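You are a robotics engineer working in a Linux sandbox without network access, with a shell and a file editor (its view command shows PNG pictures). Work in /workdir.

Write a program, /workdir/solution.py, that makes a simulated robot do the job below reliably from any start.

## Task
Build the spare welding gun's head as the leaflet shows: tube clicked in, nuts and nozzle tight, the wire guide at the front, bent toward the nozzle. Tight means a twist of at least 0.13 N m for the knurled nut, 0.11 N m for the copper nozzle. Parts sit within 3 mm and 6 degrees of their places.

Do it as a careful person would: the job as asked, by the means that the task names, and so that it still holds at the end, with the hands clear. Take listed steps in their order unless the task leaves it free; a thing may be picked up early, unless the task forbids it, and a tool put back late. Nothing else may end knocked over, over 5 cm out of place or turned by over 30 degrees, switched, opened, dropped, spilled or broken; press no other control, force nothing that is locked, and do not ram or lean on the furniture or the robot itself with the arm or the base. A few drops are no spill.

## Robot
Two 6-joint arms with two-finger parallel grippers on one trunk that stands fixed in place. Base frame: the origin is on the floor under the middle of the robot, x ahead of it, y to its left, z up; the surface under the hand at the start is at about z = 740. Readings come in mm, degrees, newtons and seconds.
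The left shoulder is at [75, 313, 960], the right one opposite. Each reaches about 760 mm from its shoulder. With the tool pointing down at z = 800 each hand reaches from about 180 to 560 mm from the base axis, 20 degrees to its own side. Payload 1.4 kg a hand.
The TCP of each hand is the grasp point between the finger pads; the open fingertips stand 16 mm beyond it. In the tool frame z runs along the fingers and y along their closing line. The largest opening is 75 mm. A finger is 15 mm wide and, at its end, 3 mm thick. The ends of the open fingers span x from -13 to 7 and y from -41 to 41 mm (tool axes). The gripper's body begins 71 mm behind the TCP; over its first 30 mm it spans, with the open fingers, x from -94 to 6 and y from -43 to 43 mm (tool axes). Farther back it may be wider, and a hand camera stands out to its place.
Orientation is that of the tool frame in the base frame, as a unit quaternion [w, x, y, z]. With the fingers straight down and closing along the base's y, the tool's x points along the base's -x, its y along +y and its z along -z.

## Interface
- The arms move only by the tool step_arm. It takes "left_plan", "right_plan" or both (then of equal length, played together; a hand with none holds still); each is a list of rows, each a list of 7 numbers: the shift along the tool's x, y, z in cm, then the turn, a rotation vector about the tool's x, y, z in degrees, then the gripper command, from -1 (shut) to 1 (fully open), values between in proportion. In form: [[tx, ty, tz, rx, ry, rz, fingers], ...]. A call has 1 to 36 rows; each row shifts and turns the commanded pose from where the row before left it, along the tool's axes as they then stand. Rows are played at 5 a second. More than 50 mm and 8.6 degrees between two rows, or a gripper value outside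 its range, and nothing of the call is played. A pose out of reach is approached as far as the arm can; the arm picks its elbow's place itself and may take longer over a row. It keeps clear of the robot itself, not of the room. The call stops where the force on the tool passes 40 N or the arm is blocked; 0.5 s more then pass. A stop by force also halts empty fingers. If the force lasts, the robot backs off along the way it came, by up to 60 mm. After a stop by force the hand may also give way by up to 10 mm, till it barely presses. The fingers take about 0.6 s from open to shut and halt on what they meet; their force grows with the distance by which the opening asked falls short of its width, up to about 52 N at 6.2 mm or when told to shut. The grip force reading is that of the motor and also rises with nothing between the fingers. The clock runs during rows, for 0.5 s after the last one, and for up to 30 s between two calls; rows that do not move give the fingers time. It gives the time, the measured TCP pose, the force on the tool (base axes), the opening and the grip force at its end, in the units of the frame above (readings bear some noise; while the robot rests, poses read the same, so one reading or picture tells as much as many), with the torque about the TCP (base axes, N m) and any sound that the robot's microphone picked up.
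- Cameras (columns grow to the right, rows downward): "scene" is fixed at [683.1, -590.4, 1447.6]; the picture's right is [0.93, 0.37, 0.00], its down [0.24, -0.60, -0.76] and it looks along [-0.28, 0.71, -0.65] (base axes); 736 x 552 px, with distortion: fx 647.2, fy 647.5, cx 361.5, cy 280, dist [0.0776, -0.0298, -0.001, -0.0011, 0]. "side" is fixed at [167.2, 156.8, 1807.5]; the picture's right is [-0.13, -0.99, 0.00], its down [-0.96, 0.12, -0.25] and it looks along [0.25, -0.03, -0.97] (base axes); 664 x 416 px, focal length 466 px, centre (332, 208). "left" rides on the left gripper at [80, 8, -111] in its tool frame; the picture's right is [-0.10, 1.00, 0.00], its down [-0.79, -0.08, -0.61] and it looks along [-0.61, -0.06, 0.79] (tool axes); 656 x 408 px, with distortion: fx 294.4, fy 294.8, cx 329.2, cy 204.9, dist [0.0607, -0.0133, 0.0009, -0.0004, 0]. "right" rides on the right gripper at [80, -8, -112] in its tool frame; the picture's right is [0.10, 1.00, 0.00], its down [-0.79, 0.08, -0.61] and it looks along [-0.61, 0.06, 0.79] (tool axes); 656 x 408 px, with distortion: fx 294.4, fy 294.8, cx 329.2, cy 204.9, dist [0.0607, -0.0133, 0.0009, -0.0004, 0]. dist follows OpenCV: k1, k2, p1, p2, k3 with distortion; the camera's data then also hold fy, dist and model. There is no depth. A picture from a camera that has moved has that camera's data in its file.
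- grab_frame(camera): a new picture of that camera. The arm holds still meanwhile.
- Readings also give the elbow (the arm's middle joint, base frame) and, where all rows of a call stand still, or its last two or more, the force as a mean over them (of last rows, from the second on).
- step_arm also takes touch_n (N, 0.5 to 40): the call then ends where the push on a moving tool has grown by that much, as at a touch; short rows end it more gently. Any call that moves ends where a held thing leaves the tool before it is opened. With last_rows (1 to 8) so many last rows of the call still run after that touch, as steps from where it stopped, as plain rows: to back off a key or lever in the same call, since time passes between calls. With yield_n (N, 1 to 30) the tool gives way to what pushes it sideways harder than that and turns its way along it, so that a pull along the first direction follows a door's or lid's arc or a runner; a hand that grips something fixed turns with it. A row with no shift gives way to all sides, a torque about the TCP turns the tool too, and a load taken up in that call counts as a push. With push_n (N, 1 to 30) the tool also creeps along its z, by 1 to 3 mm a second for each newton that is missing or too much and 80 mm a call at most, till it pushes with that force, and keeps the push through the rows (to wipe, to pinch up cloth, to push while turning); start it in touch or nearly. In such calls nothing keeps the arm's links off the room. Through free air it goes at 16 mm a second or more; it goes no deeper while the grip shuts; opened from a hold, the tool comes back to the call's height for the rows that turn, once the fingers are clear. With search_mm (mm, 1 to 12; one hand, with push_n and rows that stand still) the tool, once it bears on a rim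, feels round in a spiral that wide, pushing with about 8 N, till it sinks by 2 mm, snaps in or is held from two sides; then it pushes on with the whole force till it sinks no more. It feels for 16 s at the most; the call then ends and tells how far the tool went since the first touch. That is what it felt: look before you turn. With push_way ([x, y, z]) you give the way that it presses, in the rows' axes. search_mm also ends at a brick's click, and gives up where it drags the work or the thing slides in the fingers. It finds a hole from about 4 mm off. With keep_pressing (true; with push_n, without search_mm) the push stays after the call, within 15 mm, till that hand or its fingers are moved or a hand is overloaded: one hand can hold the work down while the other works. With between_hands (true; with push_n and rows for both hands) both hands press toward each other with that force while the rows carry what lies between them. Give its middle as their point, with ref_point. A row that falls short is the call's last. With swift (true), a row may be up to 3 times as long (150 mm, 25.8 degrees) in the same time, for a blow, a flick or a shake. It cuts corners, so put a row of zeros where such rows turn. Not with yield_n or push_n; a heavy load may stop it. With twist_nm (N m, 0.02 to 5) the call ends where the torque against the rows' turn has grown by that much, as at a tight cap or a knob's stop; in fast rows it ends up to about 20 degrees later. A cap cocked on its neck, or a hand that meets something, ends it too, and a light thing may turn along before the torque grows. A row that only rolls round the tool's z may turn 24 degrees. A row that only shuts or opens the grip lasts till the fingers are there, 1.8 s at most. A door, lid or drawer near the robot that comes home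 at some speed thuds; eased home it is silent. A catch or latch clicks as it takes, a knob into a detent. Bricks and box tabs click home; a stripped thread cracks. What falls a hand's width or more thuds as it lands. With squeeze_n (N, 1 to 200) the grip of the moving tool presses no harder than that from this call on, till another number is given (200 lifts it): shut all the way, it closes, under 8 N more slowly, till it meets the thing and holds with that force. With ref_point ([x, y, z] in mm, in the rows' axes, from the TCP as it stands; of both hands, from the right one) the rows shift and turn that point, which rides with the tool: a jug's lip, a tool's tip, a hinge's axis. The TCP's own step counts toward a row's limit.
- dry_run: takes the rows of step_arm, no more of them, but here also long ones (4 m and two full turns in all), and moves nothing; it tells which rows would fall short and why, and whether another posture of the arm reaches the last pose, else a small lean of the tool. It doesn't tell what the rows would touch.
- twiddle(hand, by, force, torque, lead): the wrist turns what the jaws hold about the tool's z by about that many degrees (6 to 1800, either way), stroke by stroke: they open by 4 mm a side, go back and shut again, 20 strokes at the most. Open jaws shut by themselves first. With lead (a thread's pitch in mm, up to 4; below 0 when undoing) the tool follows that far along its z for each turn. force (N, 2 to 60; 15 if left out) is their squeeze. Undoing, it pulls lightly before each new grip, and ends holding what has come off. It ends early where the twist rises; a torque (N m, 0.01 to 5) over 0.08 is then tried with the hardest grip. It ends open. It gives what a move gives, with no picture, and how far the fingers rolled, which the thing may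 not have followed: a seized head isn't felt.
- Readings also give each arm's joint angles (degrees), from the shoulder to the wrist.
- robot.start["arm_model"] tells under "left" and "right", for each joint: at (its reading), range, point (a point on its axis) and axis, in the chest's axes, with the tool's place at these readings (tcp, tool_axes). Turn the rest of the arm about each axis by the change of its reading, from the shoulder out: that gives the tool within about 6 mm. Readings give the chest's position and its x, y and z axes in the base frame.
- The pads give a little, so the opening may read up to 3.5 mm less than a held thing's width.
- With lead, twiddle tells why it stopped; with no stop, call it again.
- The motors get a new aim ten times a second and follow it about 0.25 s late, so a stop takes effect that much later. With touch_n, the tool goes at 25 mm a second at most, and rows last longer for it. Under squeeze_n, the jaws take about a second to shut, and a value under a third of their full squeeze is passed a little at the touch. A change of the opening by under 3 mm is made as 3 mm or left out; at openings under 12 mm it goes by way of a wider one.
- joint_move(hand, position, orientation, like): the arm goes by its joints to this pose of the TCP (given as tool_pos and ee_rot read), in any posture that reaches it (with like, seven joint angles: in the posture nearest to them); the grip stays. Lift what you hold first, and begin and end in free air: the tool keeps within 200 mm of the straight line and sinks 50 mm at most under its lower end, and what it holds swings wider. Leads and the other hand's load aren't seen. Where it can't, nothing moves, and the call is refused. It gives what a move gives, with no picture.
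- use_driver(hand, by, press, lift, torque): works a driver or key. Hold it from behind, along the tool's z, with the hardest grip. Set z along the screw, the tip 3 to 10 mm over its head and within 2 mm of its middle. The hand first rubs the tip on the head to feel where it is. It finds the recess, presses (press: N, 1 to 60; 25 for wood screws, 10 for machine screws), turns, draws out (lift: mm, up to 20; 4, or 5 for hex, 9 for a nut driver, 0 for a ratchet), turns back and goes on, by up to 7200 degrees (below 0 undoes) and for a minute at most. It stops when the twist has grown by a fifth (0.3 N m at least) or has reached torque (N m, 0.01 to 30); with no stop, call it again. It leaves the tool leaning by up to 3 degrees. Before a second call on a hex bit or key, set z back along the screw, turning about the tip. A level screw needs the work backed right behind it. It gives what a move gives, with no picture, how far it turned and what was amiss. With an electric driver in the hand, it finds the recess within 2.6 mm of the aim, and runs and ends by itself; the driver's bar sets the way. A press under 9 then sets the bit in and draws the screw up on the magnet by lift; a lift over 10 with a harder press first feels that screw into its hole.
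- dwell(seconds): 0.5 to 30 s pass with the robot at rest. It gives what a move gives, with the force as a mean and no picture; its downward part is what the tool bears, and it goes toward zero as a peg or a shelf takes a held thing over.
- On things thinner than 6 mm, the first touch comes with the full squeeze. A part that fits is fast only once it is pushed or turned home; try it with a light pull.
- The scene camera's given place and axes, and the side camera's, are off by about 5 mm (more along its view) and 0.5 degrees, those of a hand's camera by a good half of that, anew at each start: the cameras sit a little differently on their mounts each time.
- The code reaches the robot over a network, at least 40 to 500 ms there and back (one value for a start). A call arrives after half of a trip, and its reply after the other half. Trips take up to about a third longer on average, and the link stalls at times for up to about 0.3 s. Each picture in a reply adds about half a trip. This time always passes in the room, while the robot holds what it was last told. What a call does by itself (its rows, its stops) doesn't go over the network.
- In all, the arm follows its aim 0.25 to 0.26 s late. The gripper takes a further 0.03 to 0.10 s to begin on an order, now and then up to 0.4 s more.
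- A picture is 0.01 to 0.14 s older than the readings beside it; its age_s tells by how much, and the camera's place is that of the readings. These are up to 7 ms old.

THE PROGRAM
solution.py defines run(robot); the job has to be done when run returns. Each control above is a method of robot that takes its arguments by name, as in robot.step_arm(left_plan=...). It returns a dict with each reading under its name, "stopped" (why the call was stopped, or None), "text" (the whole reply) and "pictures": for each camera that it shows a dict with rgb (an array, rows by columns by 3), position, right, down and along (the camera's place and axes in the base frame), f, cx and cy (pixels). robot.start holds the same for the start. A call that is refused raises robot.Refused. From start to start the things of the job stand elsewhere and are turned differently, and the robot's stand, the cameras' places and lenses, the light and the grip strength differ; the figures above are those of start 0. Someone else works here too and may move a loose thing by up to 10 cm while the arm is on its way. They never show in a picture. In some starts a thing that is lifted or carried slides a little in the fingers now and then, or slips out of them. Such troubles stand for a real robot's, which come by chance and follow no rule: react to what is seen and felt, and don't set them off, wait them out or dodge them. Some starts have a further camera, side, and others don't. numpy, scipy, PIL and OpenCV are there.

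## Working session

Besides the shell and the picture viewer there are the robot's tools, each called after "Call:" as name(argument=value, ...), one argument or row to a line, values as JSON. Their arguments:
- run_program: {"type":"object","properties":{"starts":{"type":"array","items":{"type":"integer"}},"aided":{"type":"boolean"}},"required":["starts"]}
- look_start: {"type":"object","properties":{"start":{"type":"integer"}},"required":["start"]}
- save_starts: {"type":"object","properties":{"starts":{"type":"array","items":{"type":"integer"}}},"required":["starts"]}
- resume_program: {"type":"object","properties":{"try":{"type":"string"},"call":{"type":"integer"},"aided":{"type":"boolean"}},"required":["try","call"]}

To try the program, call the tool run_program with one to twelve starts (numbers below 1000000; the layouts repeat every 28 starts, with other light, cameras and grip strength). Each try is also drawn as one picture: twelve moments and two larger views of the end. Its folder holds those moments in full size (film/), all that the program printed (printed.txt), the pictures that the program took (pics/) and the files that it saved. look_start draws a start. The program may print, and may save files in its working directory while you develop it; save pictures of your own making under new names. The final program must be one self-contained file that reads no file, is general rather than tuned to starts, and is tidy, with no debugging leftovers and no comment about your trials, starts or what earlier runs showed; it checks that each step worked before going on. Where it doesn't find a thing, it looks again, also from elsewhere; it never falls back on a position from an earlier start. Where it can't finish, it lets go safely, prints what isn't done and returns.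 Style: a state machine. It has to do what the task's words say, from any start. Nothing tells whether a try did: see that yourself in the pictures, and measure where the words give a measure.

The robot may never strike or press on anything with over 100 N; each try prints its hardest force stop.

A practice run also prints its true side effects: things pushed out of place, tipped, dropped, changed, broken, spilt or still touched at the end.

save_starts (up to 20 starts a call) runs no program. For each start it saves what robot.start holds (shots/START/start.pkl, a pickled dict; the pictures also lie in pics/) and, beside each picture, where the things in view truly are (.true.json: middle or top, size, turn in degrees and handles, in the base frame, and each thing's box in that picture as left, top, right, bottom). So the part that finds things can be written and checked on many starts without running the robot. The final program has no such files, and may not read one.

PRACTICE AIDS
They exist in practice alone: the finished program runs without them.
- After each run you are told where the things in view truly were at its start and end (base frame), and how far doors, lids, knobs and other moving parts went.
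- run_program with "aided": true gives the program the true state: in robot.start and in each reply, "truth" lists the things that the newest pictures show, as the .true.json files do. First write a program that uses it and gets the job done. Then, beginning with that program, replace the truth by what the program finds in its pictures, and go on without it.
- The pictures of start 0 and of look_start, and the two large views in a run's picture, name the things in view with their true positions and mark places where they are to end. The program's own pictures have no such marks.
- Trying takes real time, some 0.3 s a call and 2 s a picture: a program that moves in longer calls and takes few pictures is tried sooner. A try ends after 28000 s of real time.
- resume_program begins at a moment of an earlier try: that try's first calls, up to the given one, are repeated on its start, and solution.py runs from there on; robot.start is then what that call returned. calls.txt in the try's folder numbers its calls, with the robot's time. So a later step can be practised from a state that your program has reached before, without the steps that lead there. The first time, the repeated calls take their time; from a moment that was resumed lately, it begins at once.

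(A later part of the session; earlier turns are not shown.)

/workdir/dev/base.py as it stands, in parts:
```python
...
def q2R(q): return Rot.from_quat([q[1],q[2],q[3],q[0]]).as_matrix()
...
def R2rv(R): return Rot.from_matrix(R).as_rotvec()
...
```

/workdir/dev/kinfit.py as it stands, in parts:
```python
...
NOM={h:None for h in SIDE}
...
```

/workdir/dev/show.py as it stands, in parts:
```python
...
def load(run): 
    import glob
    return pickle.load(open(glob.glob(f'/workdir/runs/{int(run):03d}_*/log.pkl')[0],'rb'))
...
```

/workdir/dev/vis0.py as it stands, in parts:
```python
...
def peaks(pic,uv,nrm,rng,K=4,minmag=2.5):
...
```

View /workdir/tmp/a.png

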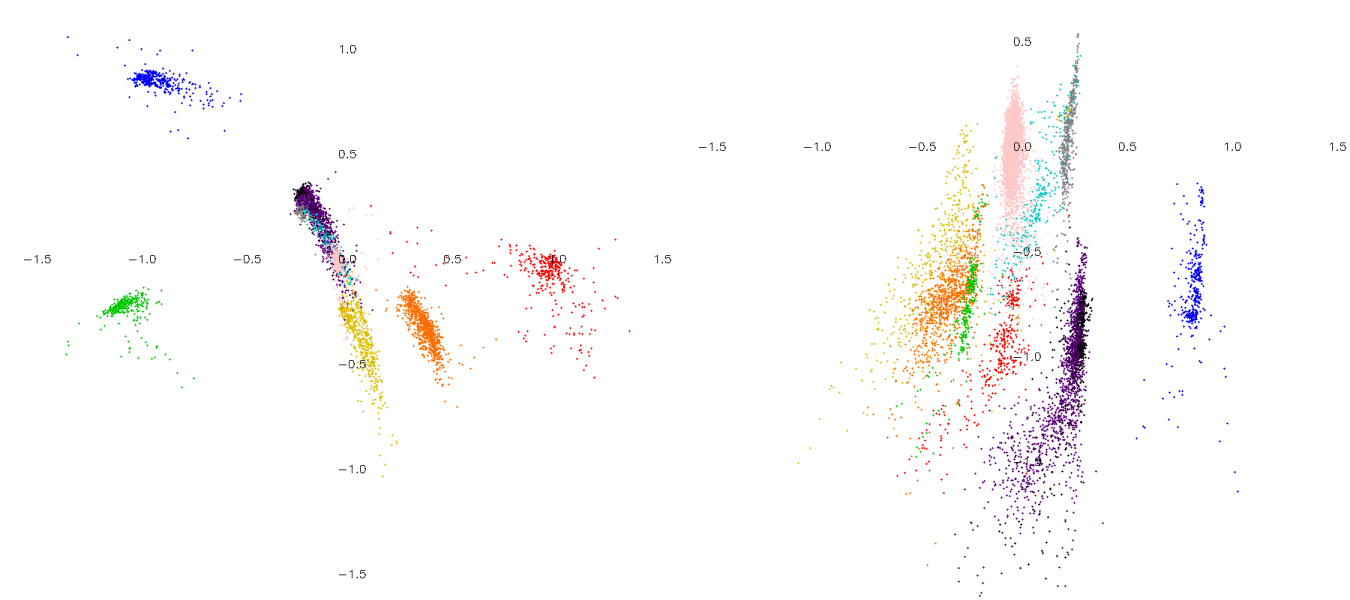

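```bash
mkdir -p /workdir/src; cd /workdir/src; cat > a_geometry.py <<'E'
"""Builds the welding gun's head as its leaflet shows.

Everything is planned in the gun's frame: origin on the table under the head, x toward the grip,
y toward the back, z up (mm, degrees). The hand cameras are matched to edge models of the gun and
of the parts; each match also refines a model of the arms' errors. A state machine (class Job)
takes the parts one by one through finding, picking, fitting, fastening and checking.
"""
import math

import cv2
import numpy as np
from scipy.spatial import ConvexHull
from scipy.spatial.transform import Rotation

# ---------------------------------------------------------------------------------------------
# Poses and arm kinematics
# ---------------------------------------------------------------------------------------------

RAD = math.pi / 180
EX, EY, EZ = np.eye(3)
HANDS = ("left", "right")
SIDE = {"left": 1, "right": -1}
OTHER = {"left": "right", "right": "left"}
JOINT_RANGE = np.array([[-148, 173], [-88, 118], [24, 175], [-88, 88], [20, 160], [-118, 118]], float)
SHOULDER = np.array([60.0, 300.0, 960.0])
UPPER_ARM, FOREARM, WRIST_LINK = 264.0, np.array([-60.0, 0.0, 245.0]), 74.0
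WRIST_TO_TCP = np.array([44.0, 0.0, 166.3])
FULL_GAP = 75.0


def shift(x=0.0, y=0.0, z=0.0):
    T = np.eye(4)
    T[:3, 3] = x, y, z
    return T


def turn(axis, degrees):
    """Rotation about axis 0, 1 or 2; an array of angles gives an array of poses."""
    a = np.asarray(degrees, float) * RAD
    i, j = (axis + 1) % 3, (axis + 2) % 3
    T = np.zeros(a.shape + (4, 4))
    T[..., 3, 3] = T[..., axis, axis] = 1
    T[..., i, i] = T[..., j, j] = np.cos(a)
    T[..., j, i] = np.sin(a)
    T[..., i, j] = -T[..., j, i]
    return T


def inverse(T):
    out = np.zeros(T.shape)
    Rt = np.swapaxes(T[..., :3, :3], -1, -2)
    out[..., :3, :3] = Rt
    out[..., :3, 3] = -(Rt @ T[..., :3, 3:])[..., 0]
    out[..., 3, 3] = 1
    return out


def apply(T, points):
    points = np.asarray(points, float)
    if points.ndim == 1:
        return T[..., :3, :3] @ points + T[..., :3, 3]
    return points @ np.swapaxes(T[..., :3, :3], -1, -2) + T[..., None, :3, 3]


def twist(v):
    """Pose from a shift (mm) and a rotation vector (degrees)."""
    T = shift(*v[:3])
    T[:3, :3] = Rotation.from_rotvec(np.asarray(v[3:]) * RAD).as_matrix()
    return T


def untwist(T):
    return np.r_[T[:3, 3], Rotation.from_matrix(T[:3, :3]).as_rotvec() / RAD]


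def blend(A, B, share):
    return A @ twist(untwist(inverse(A) @ B) * share)


def norm(v):
    return np.linalg.norm(v, axis=-1)


def lean(T):
    """Angle between a pose's z axis and the vertical."""
    return math.degrees(math.acos(np.clip(T[2, 2], -1, 1)))


def heading(T):
    return math.degrees(math.atan2(T[1, 0] - T[0, 1], T[0, 0] + T[1, 1]))


def tool_axes(azimuth, tilt):
    """Fingers pointing down and, by tilt, toward azimuth; the camera trails behind them."""
    return turn(2, azimuth) @ turn(1, 180 - np.asarray(tilt, float))


def arm_foot(hand):
    return shift(*(SHOULDER * [1, SIDE[hand], 1]))


def links(hand, q, stretch=(0, 0, 0)):
    """Poses of shoulder, elbow, wrist pitch, wrist centre and TCP in the arm's own frame."""
    s = SIDE[hand]
    shoulder = turn(2, -s * q[..., 0]) @ shift(x=20) @ turn(1, q[..., 1])
    elbow = shoulder @ shift(z=UPPER_ARM + stretch[0]) @ turn(1, q[..., 2])
    pitch = elbow @ shift(*(FOREARM + EZ * stretch[1])) @ turn(1, q[..., 3])
    wrist = pitch @ shift(z=WRIST_LINK + stretch[2])
    tcp = wrist @ turn(0, -s * (q[..., 4] - 90)) @ turn(2, -s * q[..., 5]) @ shift(*WRIST_TO_TCP)
    return shoulder, elbow, pitch, wrist, tcp


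def joints_for(hand, T):
    """Joint angles for TCP poses in the arm's own frame; out of reach the elbow comes out straight."""
    s = SIDE[hand]
    W = apply(T, -WRIST_TO_TCP)
    swing = np.arctan2(W[..., 1], W[..., 0]) / RAD
    R = turn(2, -swing) @ T
    yaw = np.arccos(np.clip(-s * R[..., 1, 2], -1, 1)) / RAD
    pitch = np.arctan2(R[..., 0, 2], R[..., 2, 2]) / RAD % 360
    U = inverse(turn(1, pitch) @ turn(0, -s * (yaw - 90))) @ R
    roll = -s * np.arctan2(U[..., 1, 0], U[..., 0, 0]) / RAD
    out = np.hypot(W[..., 0], W[..., 1]) - 20 - WRIST_LINK * np.sin(pitch * RAD)
    up = W[..., 2] - WRIST_LINK * np.cos(pitch * RAD)
    a, b = UPPER_ARM, norm(FOREARM)
    bend = np.arccos(np.clip((out ** 2 + up ** 2 - a * a - b * b) / (2 * a * b), -1, 1))
    shoulder = (np.arctan2(out, up) - np.arctan2(b * np.sin(bend), a + b * np.cos(bend))) / RAD
    elbow = (bend - math.atan2(FOREARM[0], FOREARM[2])) / RAD
    return np.stack([-s * swing, shoulder, elbow, pitch - shoulder - elbow, yaw, roll], -1)


def joint_room(q):
    """Degrees left to the nearest joint limit; the elbow's count half, as it straightens quickly."""
    room = np.minimum(q - JOINT_RANGE[:, 0], JOINT_RANGE[:, 1] - q)
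    return (room * [1, 1, 0.5, 1, 1, 1]).min(-1)

E
cat > b_shapes.py <<'E'

# ---------------------------------------------------------------------------------------------
# Shapes: convex solids (for hiding, colour and clearance) and the edges that pictures show
# ---------------------------------------------------------------------------------------------

class Solid:
    def __init__(self, corners, colour):
        hull = ConvexHull(corners)
        self.corners, self.colour = np.asarray(corners, float), colour
        self.faces = self.corners[hull.simplices]
        self.normals = hull.equations[:, :3]
        self.planes = hull.equations[np.unique(hull.equations.round(3), axis=0, return_index=True)[1]]
        self.centre = (self.corners.min(0) + self.corners.max(0)) / 2
        self.radius = norm(self.corners - self.centre).max()

    def distance(self, points):
        return (points @ self.planes[:, :3].T + self.planes[:, 3]).max(-1)

    def cuts(self, points, eye, grow, start):
        """Whether the solid lies on the way from each point to the eye, from start (mm) on."""
        way = eye - points
        way /= norm(way)[:, None]
        hit = norm(np.cross(self.centre - points, way)) < self.radius + max(grow, 0)
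        near = np.flatnonzero(hit)
        height = points[near] @ self.planes[:, :3].T + self.planes[:, 3] - grow
        rate = way[near] @ self.planes[:, :3].T + 1e-9
        at = -height / rate
        enter = np.maximum(np.where(rate < 0, at, -np.inf).max(1), start)
        leave = np.minimum(np.where(rate > 0, at, np.inf).min(1), norm(eye - points[near]))
        hit[near] = enter < leave
        return hit


class Shape:
    """An edge sample holds: point, tangent, the normals of its two faces, rounding, kind.
    Kind 0 is a fixed edge; kinds -1 and 1 are the two outlines of a cone, which follow the eye."""

    def __init__(self):
        self.solids = []
        self.samples = np.zeros((0, 14))
        self._skin = None

    def _add(self, points, tangent, n1, n2, rounding=0.0, kind=0):
        rows = np.zeros((len(points), 14))
        rows[:, :3], rows[:, 3:6], rows[:, 6:9], rows[:, 9:12] = points, tangent, n1, n2
        rows[:, 12], rows[:, 13] = rounding, kind
        self.samples = np.vstack([self.samples, rows])

    def line(self, a, b, n1, n2=None, rounding=0.0):
        a, b = np.array(a, float), np.array(b, float)
        length = norm(b - a)
        end = min(1.5 / length, 0.3)
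        share = np.linspace(end, 1 - end, max(2, round(1.8 * math.sqrt(length))))
        self._add(a + share[:, None] * (b - a), (b - a) / length, n1, n1 if n2 is None else n2, rounding)

    def outline(self, corners, normal):
        for i, corner in enumerate(corners):
            self.line(corner, corners[i - 1], normal)

    def square(self, centre, half):
        self.outline([np.array(centre) + [a * half, b * half, 0] for a, b in ((1, 1), (-1, 1), (-1, -1), (1, -1))], EZ)

    def circle(self, centre, radius, up=1, slope=None, at=np.eye(4)):
        a = np.linspace(0, 2 * math.pi, round(8 + 2 * radius), endpoint=False)
        out = np.c_[np.cos(a), np.sin(a), 0 * a]
        R = at[:3, :3]
        side = up * EZ if slope is None else (out + slope * EZ) / math.hypot(1, slope)
        self._add(apply(at, centre + radius * out), np.cross(EZ, out) @ R.T, up * R[:, 2], side @ R.T)

    def block(self, low, high, colour, at=np.eye(4)):
        corners = [[x, y, z] for x in (low[0], high[0]) for y in (low[1], high[1]) for z in (low[2], high[2])]
        self.solids.append(Solid(apply(at, corners), colour))

    def box_edges(self, low, high, rounding=0.0, skip=(), at=np.eye(4)):
        ends = {-1: np.array(low, float) + rounding, 1: np.array(high, float) - rounding}
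        for k in range(3):
            i, j = (k + 1) % 3, (k + 2) % 3
            for a, b in ((1, 1), (-1, 1), (-1, -1), (1, -1)):
                if (i, a) in skip or (j, b) in skip:
                    continue
                start = ends[-1].copy()
                start[i], start[j] = ends[a][i], ends[b][j]
                stop = start.copy()
                stop[k] = ends[1][k]
                self.line(apply(at, start), apply(at, stop), a * at[:3, i], b * at[:3, j], rounding)

    def box(self, low, high, colour, rounding=0.0, skip=(), at=np.eye(4)):
        self.block(np.array(low) + 0.3 * rounding, np.array(high) - 0.3 * rounding, colour, at)
        self.box_edges(low, high, rounding, skip, at)

    def rod(self, z0, z1, r0, r1, colour, at=np.eye(4)):
        a = np.linspace(0, 2 * math.pi, 16, endpoint=False)
        rings = [np.c_[r * np.cos(a), r * np.sin(a), z + 0 * a] for z, r in ((z0, r0), (z1, r1))]
        self.solids.append(Solid(apply(at, np.vstack(rings)), colour))

    def cone(self, z0, z1, r0, r1, colour, rims=(True, True), at=np.eye(4)):
        self.rod(z0, z1, r0, r1, colour, at)
        slope = (r0 - r1) / (z1 - z0)
        for shown, z, r, up in zip(rims, (z0, z1), (r0, r1), (-1, 1)):
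            if shown:
                self.circle(z * EZ, r, up, slope, at)
        share = np.linspace(0, 1, round(2 + 2.5 * math.sqrt(z1 - z0)))[1:-1]
        for kind in (-1, 1):
            self._add(apply(at, np.outer(z0 + share * (z1 - z0), EZ)), at[:3, 2], slope * EX, 0,
                      r0 + share * (r1 - r0), kind)

    def edges(self, eye):
        """Points and tangents of the edges that face the eye."""
        P, T, n1, n2 = (self.samples[:, i:i + 3] for i in (0, 3, 6, 9))
        r, kind = self.samples[:, 12], self.samples[:, 13]
        sight = eye - P
        along = (sight * T).sum(1)
        across = sight - along[:, None] * T
        far = norm(across) + 1e-9
        across /= far[:, None]
        aside = np.cross(T, across)
        sight /= norm(sight)[:, None]
        f1, f2 = (n1 * sight).sum(1), (n2 * sight).sum(1)
        outer = (f1 > 0) != (f2 > 0)
        seen = (np.maximum(f1, f2) > 0.1) & (outer | ((r < 1.01) & (np.minimum(f1, f2) > 0.08)))
        out = np.where(outer[:, None], aside * np.sign((aside * (n1 + n2)).sum(1))[:, None], (n1 + n2) * 0.707)
        cone = kind != 0
        cos = np.clip((r - n1[:, 0] * along) / far, -1, 1)
        seen[cone] = np.abs(cos[cone]) < 0.9
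        out[cone] = (across * cos[:, None] + aside * (kind * np.sqrt(1 - cos ** 2))[:, None])[cone]
        tangent = T - np.where(cone, n1[:, 0], 0)[:, None] * out
        return (P + r[:, None] * out)[seen], tangent[seen]

    def hides(self, points, eye, grow=-0.2, start=0.4):
        hidden = np.zeros(len(points), bool)
        for solid in self.solids:
            hidden |= solid.cuts(points, eye, grow, start)
        return hidden

    def distance(self, points):
        return np.min([solid.distance(points) for solid in self.solids], 0)

    @property
    def corners(self):
        return np.vstack([solid.corners for solid in self.solids])

    @property
    def skin(self):
        """Points strewn evenly over the surface, with their normals and colours."""
        if self._skin is None:
            rng = np.random.default_rng(0)
            faces = np.vstack([s.faces for s in self.solids])
            normals = np.vstack([s.normals for s in self.solids])
            colours = np.array([s.colour for s in self.solids for _ in s.faces])
            area = norm(np.cross(faces[:, 1] - faces[:, 0], faces[:, 2] - faces[:, 0]))
            pick = rng.choice(len(faces), 500, p=area / area.sum())
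            points = (faces[pick] * rng.dirichlet([1, 1, 1], len(pick))[:, :, None]).sum(1)
            bare = self.distance(points + 0.2 * normals[pick]) > 0
            self._skin = points[bare], normals[pick][bare], colours[pick][bare]
        return self._skin


SEAT, STUD_X, STUD_TOP = 82.0, 26.0, 148.0
SOCKET_Y = -36.0
BLOCK_TOP, BLOCK_FLOOR, BLOCK_SPAN = 26.0, 8.0, 70.0
FOOT, FAR_END = (2, -1), (1, 1)


def gun_shape():
    s = Shape()
    s.box((-60, -50, 0), (60, 50, 7.7), "dark")
    for a in (-1, 1):
        for b in (-1, 1):
            s.circle(np.array([50 * a, 40 * b, 9.3]), 4.5)
        s.block((-34, 20 * a, 8), (34, 32 * a, 41.5), "dark")
        s.line((-32, 20 * a, 41.5), (32, 20 * a, 41.5), EZ)
        s.cone(SEAT, STUD_TOP - 2.5, 2.45, 2.45, "grey", (False, False), shift(x=a * STUD_X))
        s.rod(STUD_TOP - 2.5, STUD_TOP, 2.45, 1.3, "grey", shift(x=a * STUD_X))
    s.box((-36, -20, 8), (36, 20, SEAT), "grey", 3.3, [FOOT])
    s.circle((SEAT + 0.2) * EZ, 11.0)
    s.outline([(-21.3, -20.1, 53.9), (-6.7, -20.1, 53.9), (-14, -20.1, 69)], -EY)
    grip = shift(36, 0, 70.5) @ turn(1, 11.3)
    s.block((-3, -15.5, -38), (109, 15.5, 1), "grey", grip)
    s.box((16, -5.85, -3), (45.8, 5.85, 7.2), "dark", 1.5, [FOOT], grip)
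    s.rod(109, 123, 13, 13, "dark", grip @ shift(z=-19.4) @ turn(1, 90))
    return s


def plate_shape(colour, height, boss=False):
    s = Shape()
    s.box((-36, -20, 0), (36, 20, height), colour, 0.5)
    for z, up in ((height, 1), (0, -1)):
        for a in (-1, 1):
            s.circle(np.array([a * STUD_X, 0, z]), 2.95, up)
        if not boss:
            s.circle(z * EZ, 10.9, up)
    if boss:
        s.box((-9.5, -9.5, height - 0.5), (9.5, 9.5, 24), colour, 0.5, [FOOT])
        s.circle(24 * EZ, 6.25)
    return s


def nut_shape():
    s = Shape()
    s.cone(0, 9.5, 6, 6, "dark", (True, False))
    s.cone(9.5, 20.9, 9.9, 9.9, "dark")
    s.circle(20.9 * EZ, 2.7)
    s.circle(0 * EZ, 2.7, -1)
    return s


def tube_shape():
    s = Shape()
    s.cone(0, 18, 6, 6, "grey", (True, False))
    s.cone(18, 63, 7.45, 7.45, "grey")
    s.cone(63, 70, 4.8, 4.8, "grey", (False, True))
    return s


def guide_arm_shape():
    s = Shape()
    for quarter in range(4):
        s.block((10.2, -13.75, 0), (13.75, 13.75, 11.8), "brass", turn(2, 90 * quarter))
    s.box_edges((-13.75, -13.75, 0), (13.75, 13.75, 11.8), 0.5)
    s.box((-8.85, -45.1, 0), (8.85, -13.7, 11.8), "brass", 0.5, [FAR_END])
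    s.square((0, 0, 11.8), 10.2)
    s.square((0, SOCKET_Y, 11.8), 4.5)
    return s


def nozzle_shape():
    s = Shape()
    s.cone(0, 13.7, 11, 11, "copper")
    s.cone(13.7, 36, 10.3, 3.0, "copper", (False, True))
    s.circle(0 * EZ, 5.3, -1)
    return s


def wire_guide_shape():
    s = Shape()
    s.box((-4, -4, 0), (4, 4, 18.2), "brass", 0.3, [(2, 1)])
    s.box((-6.25, -6.25, 18), (6.25, 6.25, 37.8), "brass", 0.5)
    s.cone(37.8, 66, 2.55, 2.55, "copper", (False, False))
    s.cone(0, 42, 2.55, 2.55, "copper", (False, True), shift(z=66) @ turn(0, -29.5))
    return s


def block_shape():
    s = Shape()
    s.box((-21.9, -60, 0), (21.9, 60, BLOCK_TOP - 0.2), "wood")
    return s


def leaflet_shape():
    """The sheet, with the origin at the middle of its lower edge."""
    s = Shape()
    s.block((-210, 0, 0), (210, 3, 297), "white", turn(0, -27))
    return s


FINGER_CUTS = ((16, -6, 2.8), (0, -25, 5), (-14, -39, 9.5), (-35, -70, 16), (-47, -95, 21), (-71, -95, 21))
FINGER_FRONT = 6.5


def finger_shape(side):
    """One finger in the tool's frame, its pad in the plane y = 0."""
    s = Shape()
    cuts = [[(x, y, z) for x in (back, FINGER_FRONT) for y in (0, side * thick)] for z, back, thick in FINGER_CUTS]
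    s.solids = [Solid(a + b, "dark") for a, b in zip(cuts, cuts[1:])]
    return s


def palm_shape():
    s = Shape()
    s.block((-94, -43, -92), (6, 43, -60), "dark")
    s.block((-96, -30, -200), (-14, 30, -92), "dark")
    return s

E
cd ../dev; cat > f1.py <<'E'
# finger silhouette in the own camera: fit over all starts
from kinfit import *
from show import *
P=[]
for s in range(28):
    d=pickle.load(open(f'/workdir/shots/{s}/start.pkl','rb'))
    for h in SIDE:
        pic=Pic(d['pictures'][h]); M=inv(T4(q2R(d[h+'_ee_rot']),d[h+'_tool_pos']))@pic.T
        P.append(dict(pic=pic,h=h,gap=d[h+'_finger_gap'],M=M,cam=len(P)))
for h in SIDE:
    A=np.array([np.r_[p['M'][:3,3],np.degrees(R2rv(p['M'][:3,:3]@NOM[h][:3,:3].T))] for p in P if p['h']==h]); print(h,A.mean(0).round(2),A.std(0).round(2))
for l in load(6):
    if l['tag']=='gap' and l['r'][l['cam']+'_finger_gap']>10:
        h=l['cam']; P.append(dict(pic=Pic(l['pic']),h=h,gap=l['r'][h+'_finger_gap'],cam=28+(h=='right'))); print(P[-1]['gap'],end=' ')
zo=np.array([13,8,2,-4,-10,-16,-24,-32,-40.]); to=np.interp(-zo,[-16,0,14,50],[2.6,5,9.3,21])
zi=np.array([13,8,2,-4,-10,-17,-25.]); xi=np.interp(-zi,[-16,0,19,35],[-6,-25,-45,-70]); ti=0*zi
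tip=np.array([16.]); dc=np.zeros((56,3))
def model(th,gap):
    to_,ti_,tp=th[:9],th[9:16],th[16]; X=[];T=[]
    for s in (-1,1):
        for poly in (np.c_[0*zo+6.5,s*(gap/2+to_),zo],np.c_[xi,s*(gap/2+ti_),zi]):
            for a,b in zip(poly,poly[1:]):
                for t in (.17,.5,.83): X.append(a+t*(b-a)); T.append(b-a)
        for t in (.9,1.3,1.7): X.append([6,s*(gap/2+t),tp]); T.append([0,1,0])
    return np.array(X),np.array(T)
th=np.r_[to,ti,tip]
for rng in (6,6,4,3,2,1.5,1.5):
    N=17+56*3; H=np.zeros((N,N)); g=np.zeros(N); es=[]
    for p in P:
        def uvs(th,d): X,T=model(th,p['gap']); M=inv(T4(None,d)@NOM[p['h']]); return p['pic'].px(app(M,X)),p['pic'].px(app(M,X+.01*T))
        d=dc[p['cam']]; uv,u2=uvs(th,d); t=u2-uv; n=np.c_[-t[:,1],t[:,0]]/np.linalg.norm(t,axis=1)[:,None]
        off,st=peaks(p['pic'],uv,n,rng); j=(st*np.exp(-.5*(off/rng)**2)).argmax(1); e=off[np.arange(len(j)),j]; w=np.minimum(st[np.arange(len(j)),j]/12,1)**2/(1+(e/(rng*.35))**2)**2
        J=np.array([((uvs(th+.01*v,d)[0]-uv)*n).sum(1)*100 for v in np.eye(17)]+[((uvs(th,d+.01*v)[0]-uv)*n).sum(1)*100 for v in np.eye(3)]).T
        c=list(range(17))+[17+3*p['cam']+k for k in range(3)]; H[np.ix_(c,c)]+=J.T@(J*w[:,None]); g[c]+=J.T@(w*e); es.append(e)
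    H[17:,17:]+=np.eye(168)*.1; g[17:]-=.1*dc.ravel(); H+=np.eye(N)*.02
    x=np.linalg.solve(H,g); th+=x[:17]; dc+=x[17:].reshape(-1,3)
print(th.round(2),xi.round(1),np.median(np.abs(es)),np.median(np.abs(es),0).round(1).max()); print(dc[0::2].mean(0),dc[1::2].mean(0),dc.std(0),dc[28:30])
A=np.array([p['M'][:3,3]-NOM[p['h']][:3,3] for p in P[:56]]); print([np.corrcoef(A[:,k],dc[:,k])[0,1].round(2) for k in range(3)])
E
python3 f1.py
```

```text
left [ 7.9910e+01  7.8300e+00 -1.1181e+02 -1.0000e-02 -4.0000e-02 -0.0000e+00] [0.53 0.5  0.21 0.07 0.07 0.06]
right [ 8.0150e+01 -7.7400e+00 -1.1097e+02 -0.0000e+00 -3.0000e-02 -4.0000e-02] [0.75 0.88 0.22 0.05 0.07 0.06]
75.1 49.0 22.9 75.1 49.0 22.9 [ 3.91  4.78  5.86  6.85  8.2  10.8  14.13 17.48 20.82  0.1   0.29  0.84
  1.48  1.99  2.76  2.73 18.99] [ -9.6 -15.5 -22.6 -29.2 -35.5 -42.9 -54.4] 0.20273510366678238 2.1
[1.04777693 0.19461667 1.96270802] [ 1.50691269 -0.26397269  1.02074165] [1.92793139 1.30609569 3.23233183] [[ 4.04554367 -1.52117631  1.36284947]
 [ 3.93701471 -1.42641205 -1.37847357]]
[np.float64(-0.37), np.float64(-0.36), np.float64(-0.19)]
```

```bash
cd /workdir; ls; ls dev src tmp runs
```

```text
dev
pics
runs
shots
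solution.py
src
start0
tmp
dev:
base.py
c1.py
c2.py
c3.py
c4.py
c5.py
c6.py
c7.py
e1.py
e2.py
e3.py
f1.py
geo.py
kinfit.py
show.py
t1.py
vis0.py

runs:
003_start2
004_start0
005_start0
006_start14
007_start14

src:
a_geometry.py
b_shapes.py

tmp:
B6.pkl
B6_1.0.pkl
B6_2.2.pkl
L6.pkl
a.png
b.png
kin.py
o1
o2
ov0.png
ov1.png
ov2.png
truth.py
```

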